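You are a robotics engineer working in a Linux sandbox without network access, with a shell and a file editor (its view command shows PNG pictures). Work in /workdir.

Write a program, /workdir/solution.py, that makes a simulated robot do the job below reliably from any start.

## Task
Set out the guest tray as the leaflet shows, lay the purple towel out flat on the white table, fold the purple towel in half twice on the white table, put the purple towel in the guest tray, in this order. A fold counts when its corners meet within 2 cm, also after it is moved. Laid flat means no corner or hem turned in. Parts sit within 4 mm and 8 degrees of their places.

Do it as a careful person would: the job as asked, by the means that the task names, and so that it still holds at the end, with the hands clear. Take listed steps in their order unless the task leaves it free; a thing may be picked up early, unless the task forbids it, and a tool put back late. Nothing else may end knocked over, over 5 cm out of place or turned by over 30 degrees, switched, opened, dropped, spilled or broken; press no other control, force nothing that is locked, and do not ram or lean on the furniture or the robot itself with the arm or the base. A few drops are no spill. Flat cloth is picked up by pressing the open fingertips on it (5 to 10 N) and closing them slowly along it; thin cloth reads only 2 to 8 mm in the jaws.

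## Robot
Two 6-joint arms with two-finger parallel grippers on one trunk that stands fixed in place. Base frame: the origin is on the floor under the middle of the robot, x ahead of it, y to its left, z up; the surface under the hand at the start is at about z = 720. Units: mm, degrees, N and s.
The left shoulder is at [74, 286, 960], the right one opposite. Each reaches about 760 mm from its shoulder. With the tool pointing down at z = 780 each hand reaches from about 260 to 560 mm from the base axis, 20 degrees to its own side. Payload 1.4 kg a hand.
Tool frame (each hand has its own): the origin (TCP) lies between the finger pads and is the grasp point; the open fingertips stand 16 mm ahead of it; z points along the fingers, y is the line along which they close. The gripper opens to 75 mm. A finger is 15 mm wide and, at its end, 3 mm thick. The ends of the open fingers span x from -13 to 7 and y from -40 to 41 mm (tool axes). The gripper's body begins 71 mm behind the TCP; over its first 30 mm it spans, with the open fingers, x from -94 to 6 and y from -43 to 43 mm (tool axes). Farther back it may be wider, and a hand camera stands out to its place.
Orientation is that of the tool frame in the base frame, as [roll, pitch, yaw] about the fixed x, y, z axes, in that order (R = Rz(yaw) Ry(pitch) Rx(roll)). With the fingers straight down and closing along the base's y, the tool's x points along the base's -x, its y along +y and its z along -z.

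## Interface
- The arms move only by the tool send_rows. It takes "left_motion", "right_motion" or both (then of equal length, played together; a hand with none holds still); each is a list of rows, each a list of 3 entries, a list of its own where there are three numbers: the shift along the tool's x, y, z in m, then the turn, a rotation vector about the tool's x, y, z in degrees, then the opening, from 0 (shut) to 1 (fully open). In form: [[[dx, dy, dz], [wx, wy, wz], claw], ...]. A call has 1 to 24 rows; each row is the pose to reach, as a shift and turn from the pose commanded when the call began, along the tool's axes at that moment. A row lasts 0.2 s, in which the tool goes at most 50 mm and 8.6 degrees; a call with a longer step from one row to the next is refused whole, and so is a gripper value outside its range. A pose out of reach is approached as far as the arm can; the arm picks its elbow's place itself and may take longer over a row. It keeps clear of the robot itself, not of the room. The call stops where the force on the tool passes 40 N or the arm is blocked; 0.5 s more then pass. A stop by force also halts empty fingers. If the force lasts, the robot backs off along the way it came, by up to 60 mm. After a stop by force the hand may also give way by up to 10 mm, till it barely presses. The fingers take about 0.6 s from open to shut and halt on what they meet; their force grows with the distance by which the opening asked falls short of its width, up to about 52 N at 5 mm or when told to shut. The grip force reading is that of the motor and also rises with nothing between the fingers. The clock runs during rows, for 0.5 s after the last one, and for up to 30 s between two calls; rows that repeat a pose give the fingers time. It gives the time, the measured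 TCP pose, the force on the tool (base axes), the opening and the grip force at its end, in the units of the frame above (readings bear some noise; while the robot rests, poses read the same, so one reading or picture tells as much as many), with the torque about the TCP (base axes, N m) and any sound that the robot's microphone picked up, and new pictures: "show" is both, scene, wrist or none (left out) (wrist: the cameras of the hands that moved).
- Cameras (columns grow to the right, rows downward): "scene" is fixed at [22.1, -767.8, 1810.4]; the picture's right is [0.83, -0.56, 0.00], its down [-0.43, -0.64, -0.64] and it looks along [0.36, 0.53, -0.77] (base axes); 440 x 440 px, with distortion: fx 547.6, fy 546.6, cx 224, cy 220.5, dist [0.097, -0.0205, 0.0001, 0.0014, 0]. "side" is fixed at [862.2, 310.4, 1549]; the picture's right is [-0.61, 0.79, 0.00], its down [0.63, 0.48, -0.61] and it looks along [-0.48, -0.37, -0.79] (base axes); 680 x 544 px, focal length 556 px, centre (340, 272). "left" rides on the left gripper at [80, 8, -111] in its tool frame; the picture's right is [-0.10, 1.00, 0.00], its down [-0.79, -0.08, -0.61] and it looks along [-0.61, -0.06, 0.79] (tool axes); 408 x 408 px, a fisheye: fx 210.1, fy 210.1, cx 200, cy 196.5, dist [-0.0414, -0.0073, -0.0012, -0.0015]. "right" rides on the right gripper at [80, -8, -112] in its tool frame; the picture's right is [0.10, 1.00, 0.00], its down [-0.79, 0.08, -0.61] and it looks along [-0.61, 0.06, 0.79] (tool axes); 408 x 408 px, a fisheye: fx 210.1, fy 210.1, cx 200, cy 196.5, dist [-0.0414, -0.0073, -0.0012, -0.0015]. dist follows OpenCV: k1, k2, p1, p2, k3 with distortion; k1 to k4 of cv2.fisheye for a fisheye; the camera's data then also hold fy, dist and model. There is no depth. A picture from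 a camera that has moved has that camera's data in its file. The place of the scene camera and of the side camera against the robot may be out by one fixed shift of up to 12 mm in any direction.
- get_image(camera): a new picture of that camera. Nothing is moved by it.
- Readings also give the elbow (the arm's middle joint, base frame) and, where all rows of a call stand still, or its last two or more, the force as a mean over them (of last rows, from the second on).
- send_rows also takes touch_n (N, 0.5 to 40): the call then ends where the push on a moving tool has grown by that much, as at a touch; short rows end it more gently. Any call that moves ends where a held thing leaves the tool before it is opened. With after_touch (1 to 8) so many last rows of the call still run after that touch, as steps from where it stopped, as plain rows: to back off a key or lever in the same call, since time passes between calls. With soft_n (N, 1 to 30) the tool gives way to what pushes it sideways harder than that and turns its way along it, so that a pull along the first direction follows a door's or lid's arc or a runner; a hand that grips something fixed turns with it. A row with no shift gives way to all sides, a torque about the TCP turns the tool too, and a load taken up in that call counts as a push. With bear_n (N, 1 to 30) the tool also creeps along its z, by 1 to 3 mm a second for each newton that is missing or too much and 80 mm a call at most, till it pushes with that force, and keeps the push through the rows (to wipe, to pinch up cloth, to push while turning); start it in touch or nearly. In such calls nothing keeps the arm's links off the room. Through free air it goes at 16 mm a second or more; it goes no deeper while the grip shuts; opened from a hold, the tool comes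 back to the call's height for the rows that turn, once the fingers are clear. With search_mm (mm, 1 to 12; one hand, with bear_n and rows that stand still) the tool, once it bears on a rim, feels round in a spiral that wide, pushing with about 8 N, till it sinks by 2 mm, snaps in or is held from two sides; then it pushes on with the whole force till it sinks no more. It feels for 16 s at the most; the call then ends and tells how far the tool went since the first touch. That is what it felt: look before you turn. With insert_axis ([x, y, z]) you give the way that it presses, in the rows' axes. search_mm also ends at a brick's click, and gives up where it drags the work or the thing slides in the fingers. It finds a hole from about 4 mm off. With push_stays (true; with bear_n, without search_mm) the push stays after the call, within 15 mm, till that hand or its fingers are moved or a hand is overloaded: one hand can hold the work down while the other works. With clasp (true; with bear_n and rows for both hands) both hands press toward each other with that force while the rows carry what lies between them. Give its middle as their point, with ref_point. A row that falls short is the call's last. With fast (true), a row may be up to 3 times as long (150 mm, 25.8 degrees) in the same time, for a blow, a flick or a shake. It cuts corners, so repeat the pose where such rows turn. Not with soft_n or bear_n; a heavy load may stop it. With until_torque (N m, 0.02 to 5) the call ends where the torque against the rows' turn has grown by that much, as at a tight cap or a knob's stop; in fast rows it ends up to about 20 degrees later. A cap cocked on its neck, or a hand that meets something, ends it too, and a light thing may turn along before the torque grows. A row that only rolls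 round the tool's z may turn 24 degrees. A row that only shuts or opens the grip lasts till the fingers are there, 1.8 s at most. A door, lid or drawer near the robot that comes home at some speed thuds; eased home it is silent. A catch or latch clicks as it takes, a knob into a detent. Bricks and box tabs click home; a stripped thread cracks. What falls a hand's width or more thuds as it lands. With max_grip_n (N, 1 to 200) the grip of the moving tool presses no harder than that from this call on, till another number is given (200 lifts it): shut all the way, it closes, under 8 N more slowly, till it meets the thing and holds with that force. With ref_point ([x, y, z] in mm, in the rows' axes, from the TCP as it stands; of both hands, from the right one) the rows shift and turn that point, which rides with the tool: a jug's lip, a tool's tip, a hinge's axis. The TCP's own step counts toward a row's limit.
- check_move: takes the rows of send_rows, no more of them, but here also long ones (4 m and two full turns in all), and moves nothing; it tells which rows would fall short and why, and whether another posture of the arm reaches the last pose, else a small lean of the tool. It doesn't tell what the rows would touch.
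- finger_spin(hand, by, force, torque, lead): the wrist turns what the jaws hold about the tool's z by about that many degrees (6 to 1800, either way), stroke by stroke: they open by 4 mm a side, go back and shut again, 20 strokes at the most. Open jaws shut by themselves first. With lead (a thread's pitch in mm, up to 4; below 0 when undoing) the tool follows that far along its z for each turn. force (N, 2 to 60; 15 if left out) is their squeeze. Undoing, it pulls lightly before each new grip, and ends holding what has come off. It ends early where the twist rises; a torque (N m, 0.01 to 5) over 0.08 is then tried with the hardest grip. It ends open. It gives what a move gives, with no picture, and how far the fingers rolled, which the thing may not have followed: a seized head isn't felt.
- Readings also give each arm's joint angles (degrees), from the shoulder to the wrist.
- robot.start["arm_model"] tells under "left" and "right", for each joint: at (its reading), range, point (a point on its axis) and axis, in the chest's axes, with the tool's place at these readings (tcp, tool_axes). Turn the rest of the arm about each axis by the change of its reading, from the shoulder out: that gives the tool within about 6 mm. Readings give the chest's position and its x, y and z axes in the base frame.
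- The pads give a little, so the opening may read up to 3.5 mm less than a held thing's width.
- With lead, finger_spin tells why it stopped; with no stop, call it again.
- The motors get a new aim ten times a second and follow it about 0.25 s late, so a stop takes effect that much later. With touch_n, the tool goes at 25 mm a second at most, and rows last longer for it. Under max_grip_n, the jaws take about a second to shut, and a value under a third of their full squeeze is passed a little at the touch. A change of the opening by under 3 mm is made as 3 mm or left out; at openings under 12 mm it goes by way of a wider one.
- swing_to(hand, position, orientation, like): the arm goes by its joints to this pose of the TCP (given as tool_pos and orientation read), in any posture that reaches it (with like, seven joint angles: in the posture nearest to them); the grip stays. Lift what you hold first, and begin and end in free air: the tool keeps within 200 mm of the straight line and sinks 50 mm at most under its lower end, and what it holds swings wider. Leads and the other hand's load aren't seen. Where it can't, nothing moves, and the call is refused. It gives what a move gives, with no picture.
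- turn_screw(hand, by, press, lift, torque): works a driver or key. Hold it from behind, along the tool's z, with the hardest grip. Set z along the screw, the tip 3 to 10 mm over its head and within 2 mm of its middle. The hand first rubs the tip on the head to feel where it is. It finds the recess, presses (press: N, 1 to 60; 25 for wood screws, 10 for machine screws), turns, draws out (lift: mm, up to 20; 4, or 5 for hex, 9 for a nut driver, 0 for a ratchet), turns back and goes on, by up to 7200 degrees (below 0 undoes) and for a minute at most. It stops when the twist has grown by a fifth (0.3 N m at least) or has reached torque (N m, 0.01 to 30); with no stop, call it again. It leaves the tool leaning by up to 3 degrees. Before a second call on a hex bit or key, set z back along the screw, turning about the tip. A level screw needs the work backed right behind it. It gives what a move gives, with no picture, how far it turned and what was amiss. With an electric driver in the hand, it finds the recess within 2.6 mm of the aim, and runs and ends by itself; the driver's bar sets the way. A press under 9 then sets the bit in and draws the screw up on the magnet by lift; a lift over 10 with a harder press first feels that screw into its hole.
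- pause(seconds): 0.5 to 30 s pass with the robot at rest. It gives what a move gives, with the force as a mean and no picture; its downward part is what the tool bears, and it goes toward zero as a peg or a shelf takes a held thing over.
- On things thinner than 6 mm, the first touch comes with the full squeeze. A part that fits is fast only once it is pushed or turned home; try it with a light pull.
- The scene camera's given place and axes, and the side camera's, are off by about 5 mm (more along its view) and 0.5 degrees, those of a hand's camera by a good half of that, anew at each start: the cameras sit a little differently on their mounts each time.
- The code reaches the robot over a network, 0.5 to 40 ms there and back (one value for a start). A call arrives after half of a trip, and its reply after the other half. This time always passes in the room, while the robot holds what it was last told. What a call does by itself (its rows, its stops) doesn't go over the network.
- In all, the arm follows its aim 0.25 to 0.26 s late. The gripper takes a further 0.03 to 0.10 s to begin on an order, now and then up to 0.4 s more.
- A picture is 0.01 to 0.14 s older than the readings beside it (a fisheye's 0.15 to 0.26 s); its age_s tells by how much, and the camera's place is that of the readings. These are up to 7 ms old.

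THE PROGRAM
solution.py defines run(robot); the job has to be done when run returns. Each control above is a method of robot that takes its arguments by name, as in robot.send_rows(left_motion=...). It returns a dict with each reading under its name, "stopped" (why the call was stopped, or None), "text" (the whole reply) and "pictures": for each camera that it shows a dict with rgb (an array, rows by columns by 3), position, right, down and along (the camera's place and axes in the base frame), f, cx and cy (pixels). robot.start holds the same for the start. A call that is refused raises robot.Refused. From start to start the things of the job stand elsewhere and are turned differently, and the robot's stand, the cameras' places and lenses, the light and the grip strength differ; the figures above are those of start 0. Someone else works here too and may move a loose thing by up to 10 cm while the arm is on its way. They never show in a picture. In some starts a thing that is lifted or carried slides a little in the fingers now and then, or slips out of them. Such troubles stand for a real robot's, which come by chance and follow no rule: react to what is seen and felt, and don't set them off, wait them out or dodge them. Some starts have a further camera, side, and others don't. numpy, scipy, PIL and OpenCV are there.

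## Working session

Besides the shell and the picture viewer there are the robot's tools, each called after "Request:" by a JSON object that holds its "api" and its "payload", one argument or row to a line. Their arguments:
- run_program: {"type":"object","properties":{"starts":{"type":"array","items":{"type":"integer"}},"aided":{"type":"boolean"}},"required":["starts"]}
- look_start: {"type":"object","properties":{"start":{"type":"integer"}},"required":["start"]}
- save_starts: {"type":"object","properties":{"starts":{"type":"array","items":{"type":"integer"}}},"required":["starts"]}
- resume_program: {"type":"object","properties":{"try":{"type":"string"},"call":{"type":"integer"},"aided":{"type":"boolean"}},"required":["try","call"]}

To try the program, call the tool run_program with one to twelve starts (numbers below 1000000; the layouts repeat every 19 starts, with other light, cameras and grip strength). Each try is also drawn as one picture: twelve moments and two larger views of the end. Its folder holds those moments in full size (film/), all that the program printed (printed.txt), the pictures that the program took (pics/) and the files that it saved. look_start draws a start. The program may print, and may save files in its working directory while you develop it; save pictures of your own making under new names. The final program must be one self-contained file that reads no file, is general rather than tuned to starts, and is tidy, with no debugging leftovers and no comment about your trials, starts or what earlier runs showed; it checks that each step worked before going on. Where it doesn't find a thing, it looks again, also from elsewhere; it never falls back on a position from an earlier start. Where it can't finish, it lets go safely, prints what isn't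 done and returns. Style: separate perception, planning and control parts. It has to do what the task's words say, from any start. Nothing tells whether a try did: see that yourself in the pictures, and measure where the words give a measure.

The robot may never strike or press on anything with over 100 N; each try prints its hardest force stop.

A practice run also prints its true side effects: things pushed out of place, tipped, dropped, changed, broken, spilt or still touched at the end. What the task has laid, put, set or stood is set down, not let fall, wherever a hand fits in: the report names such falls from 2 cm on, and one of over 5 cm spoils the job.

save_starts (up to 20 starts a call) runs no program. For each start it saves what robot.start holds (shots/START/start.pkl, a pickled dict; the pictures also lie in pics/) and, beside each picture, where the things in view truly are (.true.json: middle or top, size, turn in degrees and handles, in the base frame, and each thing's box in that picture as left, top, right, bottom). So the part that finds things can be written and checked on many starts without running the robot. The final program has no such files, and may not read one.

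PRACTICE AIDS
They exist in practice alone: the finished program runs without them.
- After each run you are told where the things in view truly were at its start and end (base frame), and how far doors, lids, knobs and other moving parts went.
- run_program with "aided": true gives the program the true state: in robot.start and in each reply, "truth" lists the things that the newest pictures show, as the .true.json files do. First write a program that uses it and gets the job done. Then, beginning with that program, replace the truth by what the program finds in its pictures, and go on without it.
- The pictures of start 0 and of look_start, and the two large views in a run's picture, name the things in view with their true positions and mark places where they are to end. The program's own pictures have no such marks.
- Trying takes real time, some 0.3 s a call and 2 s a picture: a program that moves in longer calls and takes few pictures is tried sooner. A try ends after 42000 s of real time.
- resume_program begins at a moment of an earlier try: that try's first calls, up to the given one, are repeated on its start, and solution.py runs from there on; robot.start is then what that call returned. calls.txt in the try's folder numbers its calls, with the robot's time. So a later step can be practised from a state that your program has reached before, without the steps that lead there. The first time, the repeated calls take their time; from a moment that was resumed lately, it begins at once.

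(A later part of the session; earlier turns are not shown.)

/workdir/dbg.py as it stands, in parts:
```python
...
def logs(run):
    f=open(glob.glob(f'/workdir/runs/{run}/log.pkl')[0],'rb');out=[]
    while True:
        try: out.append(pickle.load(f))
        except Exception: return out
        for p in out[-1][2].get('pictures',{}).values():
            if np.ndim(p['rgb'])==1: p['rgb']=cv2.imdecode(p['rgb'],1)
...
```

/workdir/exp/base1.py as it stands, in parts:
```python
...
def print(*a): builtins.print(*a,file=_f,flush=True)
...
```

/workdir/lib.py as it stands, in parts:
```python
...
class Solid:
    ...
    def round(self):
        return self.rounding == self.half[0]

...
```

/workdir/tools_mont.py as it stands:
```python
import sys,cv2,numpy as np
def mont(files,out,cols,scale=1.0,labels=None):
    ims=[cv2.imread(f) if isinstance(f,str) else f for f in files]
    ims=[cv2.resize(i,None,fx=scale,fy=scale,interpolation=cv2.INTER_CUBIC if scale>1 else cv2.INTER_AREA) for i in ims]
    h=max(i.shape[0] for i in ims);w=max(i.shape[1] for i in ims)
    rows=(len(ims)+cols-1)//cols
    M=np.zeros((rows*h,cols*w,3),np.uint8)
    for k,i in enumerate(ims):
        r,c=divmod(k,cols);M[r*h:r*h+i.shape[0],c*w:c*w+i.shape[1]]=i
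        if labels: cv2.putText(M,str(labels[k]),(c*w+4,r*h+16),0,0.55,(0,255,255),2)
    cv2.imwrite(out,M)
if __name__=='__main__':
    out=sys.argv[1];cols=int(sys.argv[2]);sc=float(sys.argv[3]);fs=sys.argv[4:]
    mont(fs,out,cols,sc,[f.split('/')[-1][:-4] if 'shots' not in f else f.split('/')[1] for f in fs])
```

```bash
cd /workdir; cat > t125.py <<'EOF'
import sys,re,glob,numpy as np,pickle
from dbg import *
for run in sys.argv[1:]:
  for fn in sorted(glob.glob(f'runs/{run}_start*/out.txt')):
    o=open(fn).read();m=list(re.finditer(r'seat soap',o))[0];L=o[:m.start()].split('\n')
    i=max(k for k,l in enumerate(L) if ' load ' in l);hand=[l for l in L if 'plan soap hand' in l][-1].split('hand')[1][:8]
    D=[re.search(r'down (\S+) (\S+) (\S+)',l).groups() for l in L[i:] if ' down ' in l]
    op=[l for l in L[i:] if ' open ' in l][0]
    lg=logs(fn.split('/')[1]);T={}
    for _,_,r in lg:
        for t in r.get('truth',[]):T[t['name']]=t
    c=lambda n:np.array(T[n]['centre'][:2],float)
    print(run,fn[-11:-8],hand,*[f'{a}{b}F{eval(c_)[2]}' for a,b,c_ in D],op.split('|')[1][:32],o[m.end():m.end()+14],'s-dish',c('guest soap')-c('china soap dish'),'s-tray',(c('guest soap')-c('bamboo guest tray')-(-63.8,-114.2)).round(1))
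EOF
python t125.py 045 051; sed -n '/def ease_to/,/def jaws/p;/def settle/,/^    def [a-r]/p' src/j_control.py | head -70
```

```text
    def settle(self, goals, tolerance=1.0, tries=3, **options):
        """Takes out what the soft joints leave of the way to {arm: pose}."""
        for _ in range(tries):
            off = {arm: [goal] for arm, goal in goals.items() if norm((arm.pose.p - goal.p) * vec(1, 1, 0.5)) > tolerance}
            if off:
                self.move(off, dwell=1, **options)

    def shift(self, arms, shift, **options):
        return self.move({arm: [arm.stand.shifted(shift)] for arm in arms}, **options)

    def jaws(self, arms, opening, **options):
    def settle(self, goal, **options):
        self.body.settle({self: goal}, **options)

    def jaws(self, opening, **options):
    def ease_to(self, goal, tries=4):
        """Comes to a pose finely: each joint arrives the way that it will go on turning when the hand sinks."""
        for _ in range(tries):
            joints = self._joints_for(goal, self.joints)
            higher = self._joints_for(goal.shifted(UP * 3), joints)
            run_up = self.model.true_chain(higher + np.where(higher - joints > 0.01, 0.4, -0.4))[0]
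            ended = self.move(run_up, run_up, goal, stride=12, dwell=2)
            trace("  ease", goal.step_to(self.pose) * 10)  #dev
            if norm(self.pose.p - goal.p) > 10:
                ended = ended or "something is in its way"
            if ended or norm((self.pose.p - goal.p)[:2]) < 0.6:
                break
        return ended

    def can_reach(self, *waypoints):
        """Whether the robot would let the hand go through these poses to the last one."""
        aims = self.aims_for([(pose, self.aim.opening, 0.0) for pose in waypoints[-MOST_ROWS:]])
        reply = self.body.robot.check_move(**{self.side + "_motion": self.rows_for(aims)})
        "short" in reply["text"] and trace("  reach", reply["text"][26:150])  #dev
        return not any("would fall short" in key for key in reply)

    def rows_for(self, aims):
        steps = [self.aim.pose.inverse() @ aim.pose for aim in aims]
        return [[(step.p / 1000).tolist(), turn_vector(step.R).tolist(), float(np.clip(aim.opening / FULL_OPENING, 0, 1))]
                for step, aim in zip(steps, aims)]

    def learn_touch(self, z):
        """The fingertips stand on something of this height."""
        before = self.pose
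        self.model.learn_height(self.joints, vec(-6 * np.sign(before.R[2, 0]), 0, FINGERTIP), z)
        self.aim.wish = self.pose @ before.inverse() @ self.stand

    def picture(self):
        picture = self.body.robot.get_image(camera=self.side)["pictures"][self.side]
        return View(picture, self.pose @ self.mount, self.mount, self.width, self.whites)

    def learn_mount(self, view):
        errors = measure_mount(view, self.given_mount)
        if errors is not None:
            self.mount_errors.append(errors)
            self.mount = view.mount = self.given_mount.nudged(np.median(self.mount_errors, axis=0))Traceback (most recent call last):
  File "/workdir/t125.py", line 6, in <module>
    i=max(k for k,l in enumerate(L) if ' load ' in l);hand=[l for l in L if 'plan soap hand' in l][-1].split('hand')[1][:8]
                                                           ~~~~~~~~~~~~~~~~~~~~~~~~~~~~~~~~~~~~~~~^^^^
IndexError: list index out of range
```

```bash
cd /workdir; sed -n '/plan lid hand/,/TOWEL FLAT/p' runs/051_start193/out.txt | cut -c1-170 | sed 's/ w=[0-9]*//' | grep -v "watch\| ease " | head -70
```

```text
#221 t=362 plan lid hand -56 0 62.0 to [428,-376,784] 0 0
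#228 t=377 shut 47.5 [18,-9,19] | err [0,-2,0] seat [-193,-94,-56] tilt 0
#232 t=383   load 64 71 [-14,-1,179] bias [0,0,0] | err [0,0,0] seat [-1,1,38] tilt 1
#234 t=385   load 71 71 [-13,1,177] bias [0,0,0] | err [1,-1,0] seat [-3,1,14] tilt 1
#237 t=390 down 5.6 [-12,6] [1,-1,8]
#239 t=391   load 66 71 [-15,0,179] bias [0,0,0] | err [0,-2,0] seat [-7,3,6] tilt 2
#242 t=397 down 4.2 [2,4] [0,0,4]
#244 t=398   load 66 71 [-13,-1,176] bias [0,0,0] | err [0,-1,1] seat [-5,2,8] tilt 1
#249 t=406 down 4.7 [-7,4] [3,-1,7]
#251 t=407   load 66 71 [-15,-1,178] bias [0,0,0] | err [1,0,1] seat [-3,1,12] tilt 1
#256 t=416 down 5.7 [-12,6] [-2,-1,6]
#258 t=417   load 64 71 [-14,-1,178] bias [0,0,0] | err [1,0,0] seat [-7,4,8] tilt 2
#261 t=422 down 4.1 [28,-3] [2,0,3]
#263 t=423   load 65 70 [-17,0,181] bias [0,0,0] | err [0,-1,0] seat [-3,1,8] tilt 1
#266 t=428 down 5.6 [-23,12] [-1,0,5]
#268 t=430   load 58 70 [-18,0,182] bias [0,0,0] | err [0,-1,-1] seat [-5,4,8] tilt 2
#273 t=438 down 4.9 [-1,0] [0,-2,7]
#275 t=439   load 66 70 [-13,1,177] bias [0,0,0] | err [1,0,1] seat [-6,2,8] tilt 2
#280 t=447 down 4.4 [-7,8] [0,-1,5]
#282 t=449   load 64 70 [-15,-1,179] bias [0,0,0] | err [1,-1,0] seat [-4,1,6] tilt 1
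#285 t=454 down 5.6 [-8,7] [-1,0,6]
#287 t=455   load 63 70 [-16,-1,179] bias [0,0,0] | err [0,-1,0] seat [-7,4,8] tilt 2
#290 t=460 down 5.6 [-23,-2] [-1,0,6]
#292 t=462   load 65 71 [-12,0,176] bias [0,0,0] | err [0,-2,1] seat [-6,0,8] tilt 2
#296 t=468 down 4.4 [17,10] [-1,0,4]
#297 t=469 TROUBLE the lid doesn't go into its place
#300 t=473   load 72 72 [-10,1,177] bias [0,0,0] | err [0,-2,1] seat [-44,-165,-24] tilt 1
#301 t=476 down 0.8 [3,-13] [-2,-1,6]
#302 t=477 open 61.6 | err [1,-2,1] seat [-46,-163,-56] tilt 0
#309 t=492   locate shampoo bottle as_before 41 [461,-322,734]
#309 t=492   seat shampoo bottle [5,18,0] 0.0 0
#309 t=492   locate conditioner bottle as_before 52 [397,-322,734]
#309 t=492   seat conditioner bottle [3,15,0] 0.0 -1
#309 t=492   locate body wash bottle as_before 28 [332,-322,734]
#309 t=492   seat body wash bottle [-5,18,0] 0.0 1
#309 t=492   locate lotion bottle as_before 21 [267,-322,734]
#309 t=492   locate lotion bottle standing 30 [267,-322,734]
#309 t=492   seat lotion bottle [-11,20,0] 0.0 0
#309 t=492   locate soap as_before 34 [302,-376,737]
#309 t=492   seat soap [7,6,-17] 2.0 0
#309 t=492   locate lid as_before 48 [383,-541,729]
#309 t=492   locate lid standing 58 [383,-541,729]
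#309 t=492   locate lid toppled 69 [383,-541,729]
#309 t=492   locate jar as_before 68 [429,-375,734]
#309 t=492   seat jar [7,15,0] 0.0 2
#310 t=492 plan lid hand -43 0 62.0 to [428,-376,784] 0 0
#319 t=513 shut 47.9 [-12,-4,13] | err [0,-3,1] seat [-45,-162,-56] tilt 0
#323 t=519   load 65 74 [6,1,197] bias [0,0,0] | err [1,0,-1] seat [0,-4,36] tilt 1
#325 t=521   load 70 75 [10,2,193] bias [0,0,0] | err [1,-1,1] seat [-4,2,16] tilt 0
#330 t=529 down 2.5 [34,3] [0,0,4]
#331 t=530 down 2.5 [34,8] [1,-1,7]
#332 t=531 open 61.9 | err [2,1,3] seat [0,0,0] tilt 0
#336 t=538 check 109 127 | err [3,1,3] seat [-1,0,0] tilt 0
#336 t=538   seat lid [10,-14,-9] 2.9 -59
#340 t=547   locate shampoo bottle as_before 49 [461,-322,734]
#340 t=547   seat shampoo bottle [10,16,0] 0.0 -3
#340 t=547   locate conditioner bottle as_before 63 [397,-323,734]
#340 t=547   seat conditioner bottle [7,10,0] 0.0 10
#340 t=547   locate body wash bottle as_before 62 [333,-323,734]
#340 t=547   seat body wash bottle [3,5,0] 0.0 3
#340 t=547   locate lotion bottle as_before 56 [268,-323,734]
#340 t=547   seat lotion bottle [-2,2,0] 0.0 -8
#340 t=547   locate soap as_before 52 [302,-377,739]
#340 t=547   seat soap [13,-5,1] 0.8 0
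#340 t=547   locate lid as_before 32 [428,-377,783]
#340 t=547   seat lid [12,-9,-8] 4.9 3
#341 t=549 variant -99.4
#346 t=558 survey [[632,-65],[706,188],[490,266],[456,10]] [192,230] [258,265] TRUE [[639,-70,727],[707,193,723],[476,269,725],[438,14,723]] 0.54
#348 t=562 touched [493,136,721] [-3,0,3] |
#349 t=562 pressed [493,137,720] [-3,2,6] |
```

```bash
cd /workdir; sed -i "s/hand=\[l for l in L if 'plan soap hand' in l\]\[-1\].split('hand')\[1\]\[:8\]/hand=([l for l in L if 'plan soap hand' in l] or ['hand ?'])[-1].split('hand')[1][:8]/" t125.py; python t125.py 045 051 2>&1 | cut -c1-220; grep -n "SOAP\b" src/b_shapes_parts.py | head; sed -n '/^DISH/,/^JAR/p' src/b_shapes_parts.py
```

```text
045 171  ? 3.5[-7,-9]F0 1.4[-7,-7]F8  err [0,0,2] seat [-1,0,0] tilt   dish [339,-97 s-dish [-3.  2.] s-tray [-3.2  1.2]
045 172  ? 5.6[3,3]F0 -1.5[3,8]F3  err [0,2,-1] seat [0,0,0] tilt   dish [338,-97 s-dish [-1.  2.] s-tray [-1.2  3.2]
045 173  ? 6.1[1,2]F0 1.4[-3,3]F6  err [0,1,1] seat [-1,0,0] tilt   dish [333,-96 s-dish [-2.  2.] s-tray [-1.2  3.2]
045 174  ? 5.8[-2,2]F1 0.6[1,1]F6  err [0,-1,1] seat [0,0,0] tilt   dish [337,-96 s-dish [-2.  3.] s-tray [-3.2  3.2]
045 175  ? 5.7[-8,-3]F0 2.1[-10,0]F8  err [0,0,2] seat [-1,0,0] tilt   dish [339,-97 s-dish [-2.  0.] s-tray [-1.2  1.2]
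045 176  ? 6.1[-5,-3]F0 1.4[-6,-2]F7  err [1,0,2] seat [-1,0,0] tilt   dish [339,-96 s-dish [-2.  1.] s-tray [-1.2  2.2]
045 177  ? 4.7[-10,2]F-1 2.0[-12,0]F9  err [0,1,2] seat [-1,0,0] tilt   dish [332,-96 s-dish [-3.  2.] s-tray [-2.2  2.2]
045 178  ? 6.3[-3,5]F-1 1.3[-2,0]F4  err [0,0,1] seat [-1,0,0] tilt   dish [345,-96 s-dish [-3.  3.] s-tray [-2.2  2.2]
045 179  ? 5.2[-5,1]F0 -0.5[-6,1]F6  err [0,1,0] seat [-1,0,0] tilt   dish [339,-96 s-dish [-2.  2.] s-tray [-1.2  3.2]
045 180  ? 5.5[6,3]F0 2.3[5,2]F5  err [0,1,2] seat [0,0,0] tilt 0  dish [342,-96 s-dish [0. 1.] s-tray [-1.2  1.2]
045 181  ? 6.5[-6,4]F0 1.7[-8,2]F7  err [0,0,2] seat [-1,0,0] tilt   dish [339,-96 s-dish [-1. -1.] s-tray [-1.2 -0.8]
045 182  ? 5.2[-6,9]F1 -1.7[-9,5]F4  err [-1,1,-2] seat [0,0,0] tilt  dish [338,-97 s-dish [-2.  1.] s-tray [-2.2  2.2]
051 190  ? 7.1[20,4]F0 -2.8[13,-3]F0  err [2,0,-2] seat [-1,1,0] tilt  dish [338,-97 s-dish [-1.  1.] s-tray [-1.2  0.2]
051 191  ? 3.2[-7,-6]F0 -0.9[1,-1]F6  err [1,1,-1] seat [-1,0,0] tilt  dish [338,-96 s-dish [-2.  0.] s-tray [-1.2  0.2]
051 192  ? 5.4[2,-8]F0 2.0[12,-14]F8  err [0,0,2] seat [0,0,0] tilt 0  dish [335,-96 s-dish [ 2. -1.] s-tray [1.8 0.2]
051 193  ? 4.9[-4,3]F1 0.7[-3,7]F7  err [1,0,1] seat [-1,0,0] tilt   dish [341,-96 s-dish [0. 1.] s-tray [0.8 0.2]
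051 194  ? 5.8[-4,1]F0 2.4[-6,-15]F11  err [-1,-1,2] seat [-1,0,0] til  dish [339,-97 s-dish [ 1. -1.] s-tray [0.8 0.2]
051 195  ? 6.2[-7,3]F0 1.4[-6,-4]F7  err [1,0,1] seat [-1,0,0] tilt   dish [336,-97 s-dish [-2. -1.] s-tray [-1.2  0.2]
051 197  ? 4.9[-6,-4]F0 0.8[-3,-4]F4  err [-1,1,0] seat [0,0,0] tilt   dish [339,-97 s-dish [-1.  1.] s-tray [-0.2  0.2]
051 199  ? 5.5[-7,0]F1 2.3[-3,0]F6  err [1,0,2] seat [-1,0,0] tilt   dish [336,-98 s-dish [0. 1.] s-tray [-1.2  0.2]
051 200  ? 5.5[-2,1]F-1 0.4[0,3]F7  err [1,0,0] seat [-1,0,0] tilt   dish [338,-97 s-dish [-2.  0.] s-tray [-1.2  1.2]
051 205  ? 4.2[-5,0]F0 0.6[-2,2]F7  err [1,0,1] seat [-1,0,0] tilt   dish [337,-96 s-dish [3. 2.] s-tray [3.8 1.2]
051 206  ? 5.5[4,6]F-1 -1.4[3,3]F6  err [-1,1,-2] seat [0,0,0] tilt  dish [340,-96 s-dish [3. 3.] s-tray [2.8 2.2]
051 208  ? 3.6[-2,-6]F0 1.3[-1,-7]F7  err [0,-1,1] seat [-1,0,0] tilt  dish [339,-97 s-dish [-2. -1.] s-tray [-1.2 -1.8]
44:SOAP = Shape((31.2, 18.6), 6.7, 23.0, (("colour", ((2, 4.5), (3.3, 1.3), (6.5, 0), (18.5, 0), (21.7, 1.3), (23, 4.5))),),
87:            dish, Part("soap", SOAP, dish.seat + UP * 5, 11.0, 52, (8, 0.35), dish),
DISH = Shape((39.7, 27.5), 9.0, 16.0, (("white", ((15.9, 0.5), (16, 0.5))), ("white", ((0, 2.7), (2, 1.7), (15.9, 0.5)))),
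             (37.5, 0.0, 22.0), 4.0, (26.0, 16.0))
SOAP = Shape((31.2, 18.6), 6.7, 23.0, (("colour", ((2, 4.5), (3.3, 1.3), (6.5, 0), (18.5, 0), (21.7, 1.3), (23, 4.5))),),
             (0.0, 0.0, 30.5), 62.0, (75.0, 69.0))
JAR = Shape((24.2, 24.2), 24.2, 56.5, (("pads", ((3, 5.2), (43, 5.2))), ("glass", ((0, 0), (56.5, 0)))),
```

```bash
cd /workdir; sed -i "s/r'seat soap',o/r'seat soap \\\\[',o/" t125.py; python t125.py 045 051 2>&1 | cut -c1-220 | sed 's/tilt//'
```

```text
045 171  -92 0 7 1.2[-44,-8]F0 -1.3[-39,-12]F4  err [-1,-2,-1] seat [-3,1,0] ti -34,-8,-25] 0. s-dish [-3.  2.] s-tray [-3.2  1.2]
045 172  -89 0 7 2.2[-17,-8]F0 -0.5[-4,9]F5  err [1,-2,-1] seat [-1,3,0] til -8,14,-22] 1.6 s-dish [-1.  2.] s-tray [-1.2  3.2]
045 173  -92 0 7 2.7[-18,0]F0 0.9[-8,3]F6  err [0,-2,1] seat [-1,3,0]  -13,18,-16] 2. s-dish [-2.  2.] s-tray [-1.2  3.2]
045 174  -91 24  2.4[-30,5]F0 -1.3[-35,9]F6  err [0,-2,-1] seat [-3,3,0] til -32,18,-15] 0. s-dish [-2.  3.] s-tray [-3.2  3.2]
045 175  -92 0 7 2.7[-13,-3]F1 -0.7[-15,-1]F5  err [-1,-1,-1] seat [-1,1,0] ti -10,-2,-24] 0. s-dish [-2.  0.] s-tray [-1.2  1.2]
045 176  87 24 6 2.0[-16,10]F0 -1.3[-13,8]F2  err [-1,-2,0] seat [-1,2,0] til -13,14,-27] 2. s-dish [-2.  1.] s-tray [-1.2  2.2]
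045 177  -93 0 7 1.2[-26,2]F0 -1.2[-19,3]F5  err [0,-1,-1] seat [-2,2,0] til -22,4,-14] 1.4 s-dish [-3.  2.] s-tray [-2.2  2.2]
045 178  -91 0 7 2.1[-14,-7]F0 -0.6[-18,-7]F5  err [0,-2,-1] seat [-2,2,0] til -19,-2,-20] 1. s-dish [-3.  3.] s-tray [-2.2  2.2]
045 179  -95 16  2.0[-25,0]F0 -0.3[-26,1]F6  err [-1,-3,0] seat [-1,3,0] til -7,26,-16] 1.3 s-dish [-2.  2.] s-tray [-1.2  3.2]
045 180  -79 8 6 0.2[-28,1]F0 -3.2[-18,4]F3  err [-1,-1,-3] seat [-1,1,0] ti -16,-2,-26] 2. s-dish [0. 1.] s-tray [-1.2  1.2]
045 181  -91 32  2.9[-23,12]F0 0.8[-26,11]F6  err [-1,2,1] seat [-1,-1,0] til -24,5,-12] 1.8 s-dish [-1. -1.] s-tray [-1.2 -0.8]
045 182  -92 0 7 3.1[0,-4]F1 -0.8[-13,-3]F4  err [1,-2,-1] seat [-2,2,0] til -18,3,-22] 1.8 s-dish [-2.  1.] s-tray [-2.2  2.2]
051 190  -92 0 7 2.9[-8,-6]F0 0.3[-5,-6]F5  err [0,0,0] seat [-1,0,0]   -10,-14,-23] 1 s-dish [-1.  1.] s-tray [-1.2  0.2]
051 191  -91 0 7 2.0[-7,0]F0 0.3[-11,-1]F6  err [0,0,1] seat [-1,0,0]   -12,-12,-19] 1 s-dish [-2.  0.] s-tray [-1.2  0.2]
051 192  -91 0 7 1.6[-21,-1]F0 2.8[-12,-1]F-1 -0.7[9,2]F5  err [2,1,0] seat [2,0,0]  0 30,-13,-22] 0. s-dish [ 2. -1.] s-tray [1.8 0.2]
051 193  -92 24  0.1[-51,19]F2 0.2[-49,19]F0 -0.5[-43,15]F9  err [-1,-1,0] seat [1,0,0]  10,-23,-20] 1. s-dish [0. 1.] s-tray [0.8 0.2]
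051 194  -92 0 7 1.6[-29,1]F0 1.0[-32,-4]F0 -1.7[-24,-4]F6  err [1,-1,-1] seat [0,0,0]  8,-13,-25] 1.8 s-dish [ 1. -1.] s-tray [0.8 0.2]
051 195  -91 0 7 4.0[0,6]F0 1.0[-8,6]F5  err [1,0,1] seat [-1,0,0]   -7,-14,-24] 2. s-dish [-2. -1.] s-tray [-1.2  0.2]
051 197  88 0 75 1.7[-15,-6]F1 1.7[-11,-8]F0 0.1[-18,-8]F7  err [0,0,0] seat [0,0,0]  0 -3,-20,-27] 1. s-dish [-1.  1.] s-tray [-0.2  0.2]
051 199  -78 24  2.3[-6,8]F0 -1.6[-6,12]F4  err [1,1,-1] seat [-1,0,0]  -18,7,-17] 0.9 s-dish [0. 1.] s-tray [-1.2  0.2]
051 200  -90 1 7 4.0[-12,6]F1 4.2[11,1]F0 4.3[24,-6]F-1 0.3[-5,3]F4  err [0,-1,0] seat [-1,1,0]  -10,-8,-22] 1. s-dish [-2.  0.] s-tray [-1.2  1.2]
051 205  -92 24  2.8[-20,-1]F-1 2.4[-26,8]F0 2.8[-26,6]F0 -0.6[-2,5]F4  err [-1,-2,0] seat [4,1,0]  19,-4,-6] 0.3  s-dish [3. 2.] s-tray [3.8 1.2]
051 206  88 0 75 1.8[-30,-11]F1 1.1[-43,-19]F0 1.7[-25,-14]F0 -1.0[-12,-12]F5  err [0,0,-1] seat [3,1,0]   37,-6,-26] 0.5 s-dish [3. 3.] s-tray [2.8 2.2]
051 208  -6 0 75 1.4[-30,-9]F0 3.1[-4,-2]F0 2.2[-18,-9]F-1 1.2[-19,-6]F7  err [0,2,1] seat [-1,-2,0]  -9,-23,-18] 1. s-dish [-2. -1.] s-tray [-1.2 -1.8]
```

```bash
cd /workdir; wc -l src/*.py; ls runs | tail -15
```

```text
    96 src/a_geometry.py
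    38 src/b_shapes.py
    90 src/b_shapes_parts.py
   182 src/c_camera.py
   100 src/d_tray.py
   241 src/e_parts.py
   167 src/f_towel.py
   126 src/g_kinematics.py
    55 src/h_plan.py
   188 src/i0_part_plan.py
   309 src/i_towel_plan.py
   226 src/j_control.py
   100 src/k_scene.py
   341 src/l_parts.py
   327 src/m_towel.py
    28 src/z_run.py
  2614 total
050_start180
050_start181
050_start182
051_start190
051_start191
051_start192
051_start193
051_start194
051_start195
051_start197
051_start199
051_start200
051_start205
051_start206
051_start208
```

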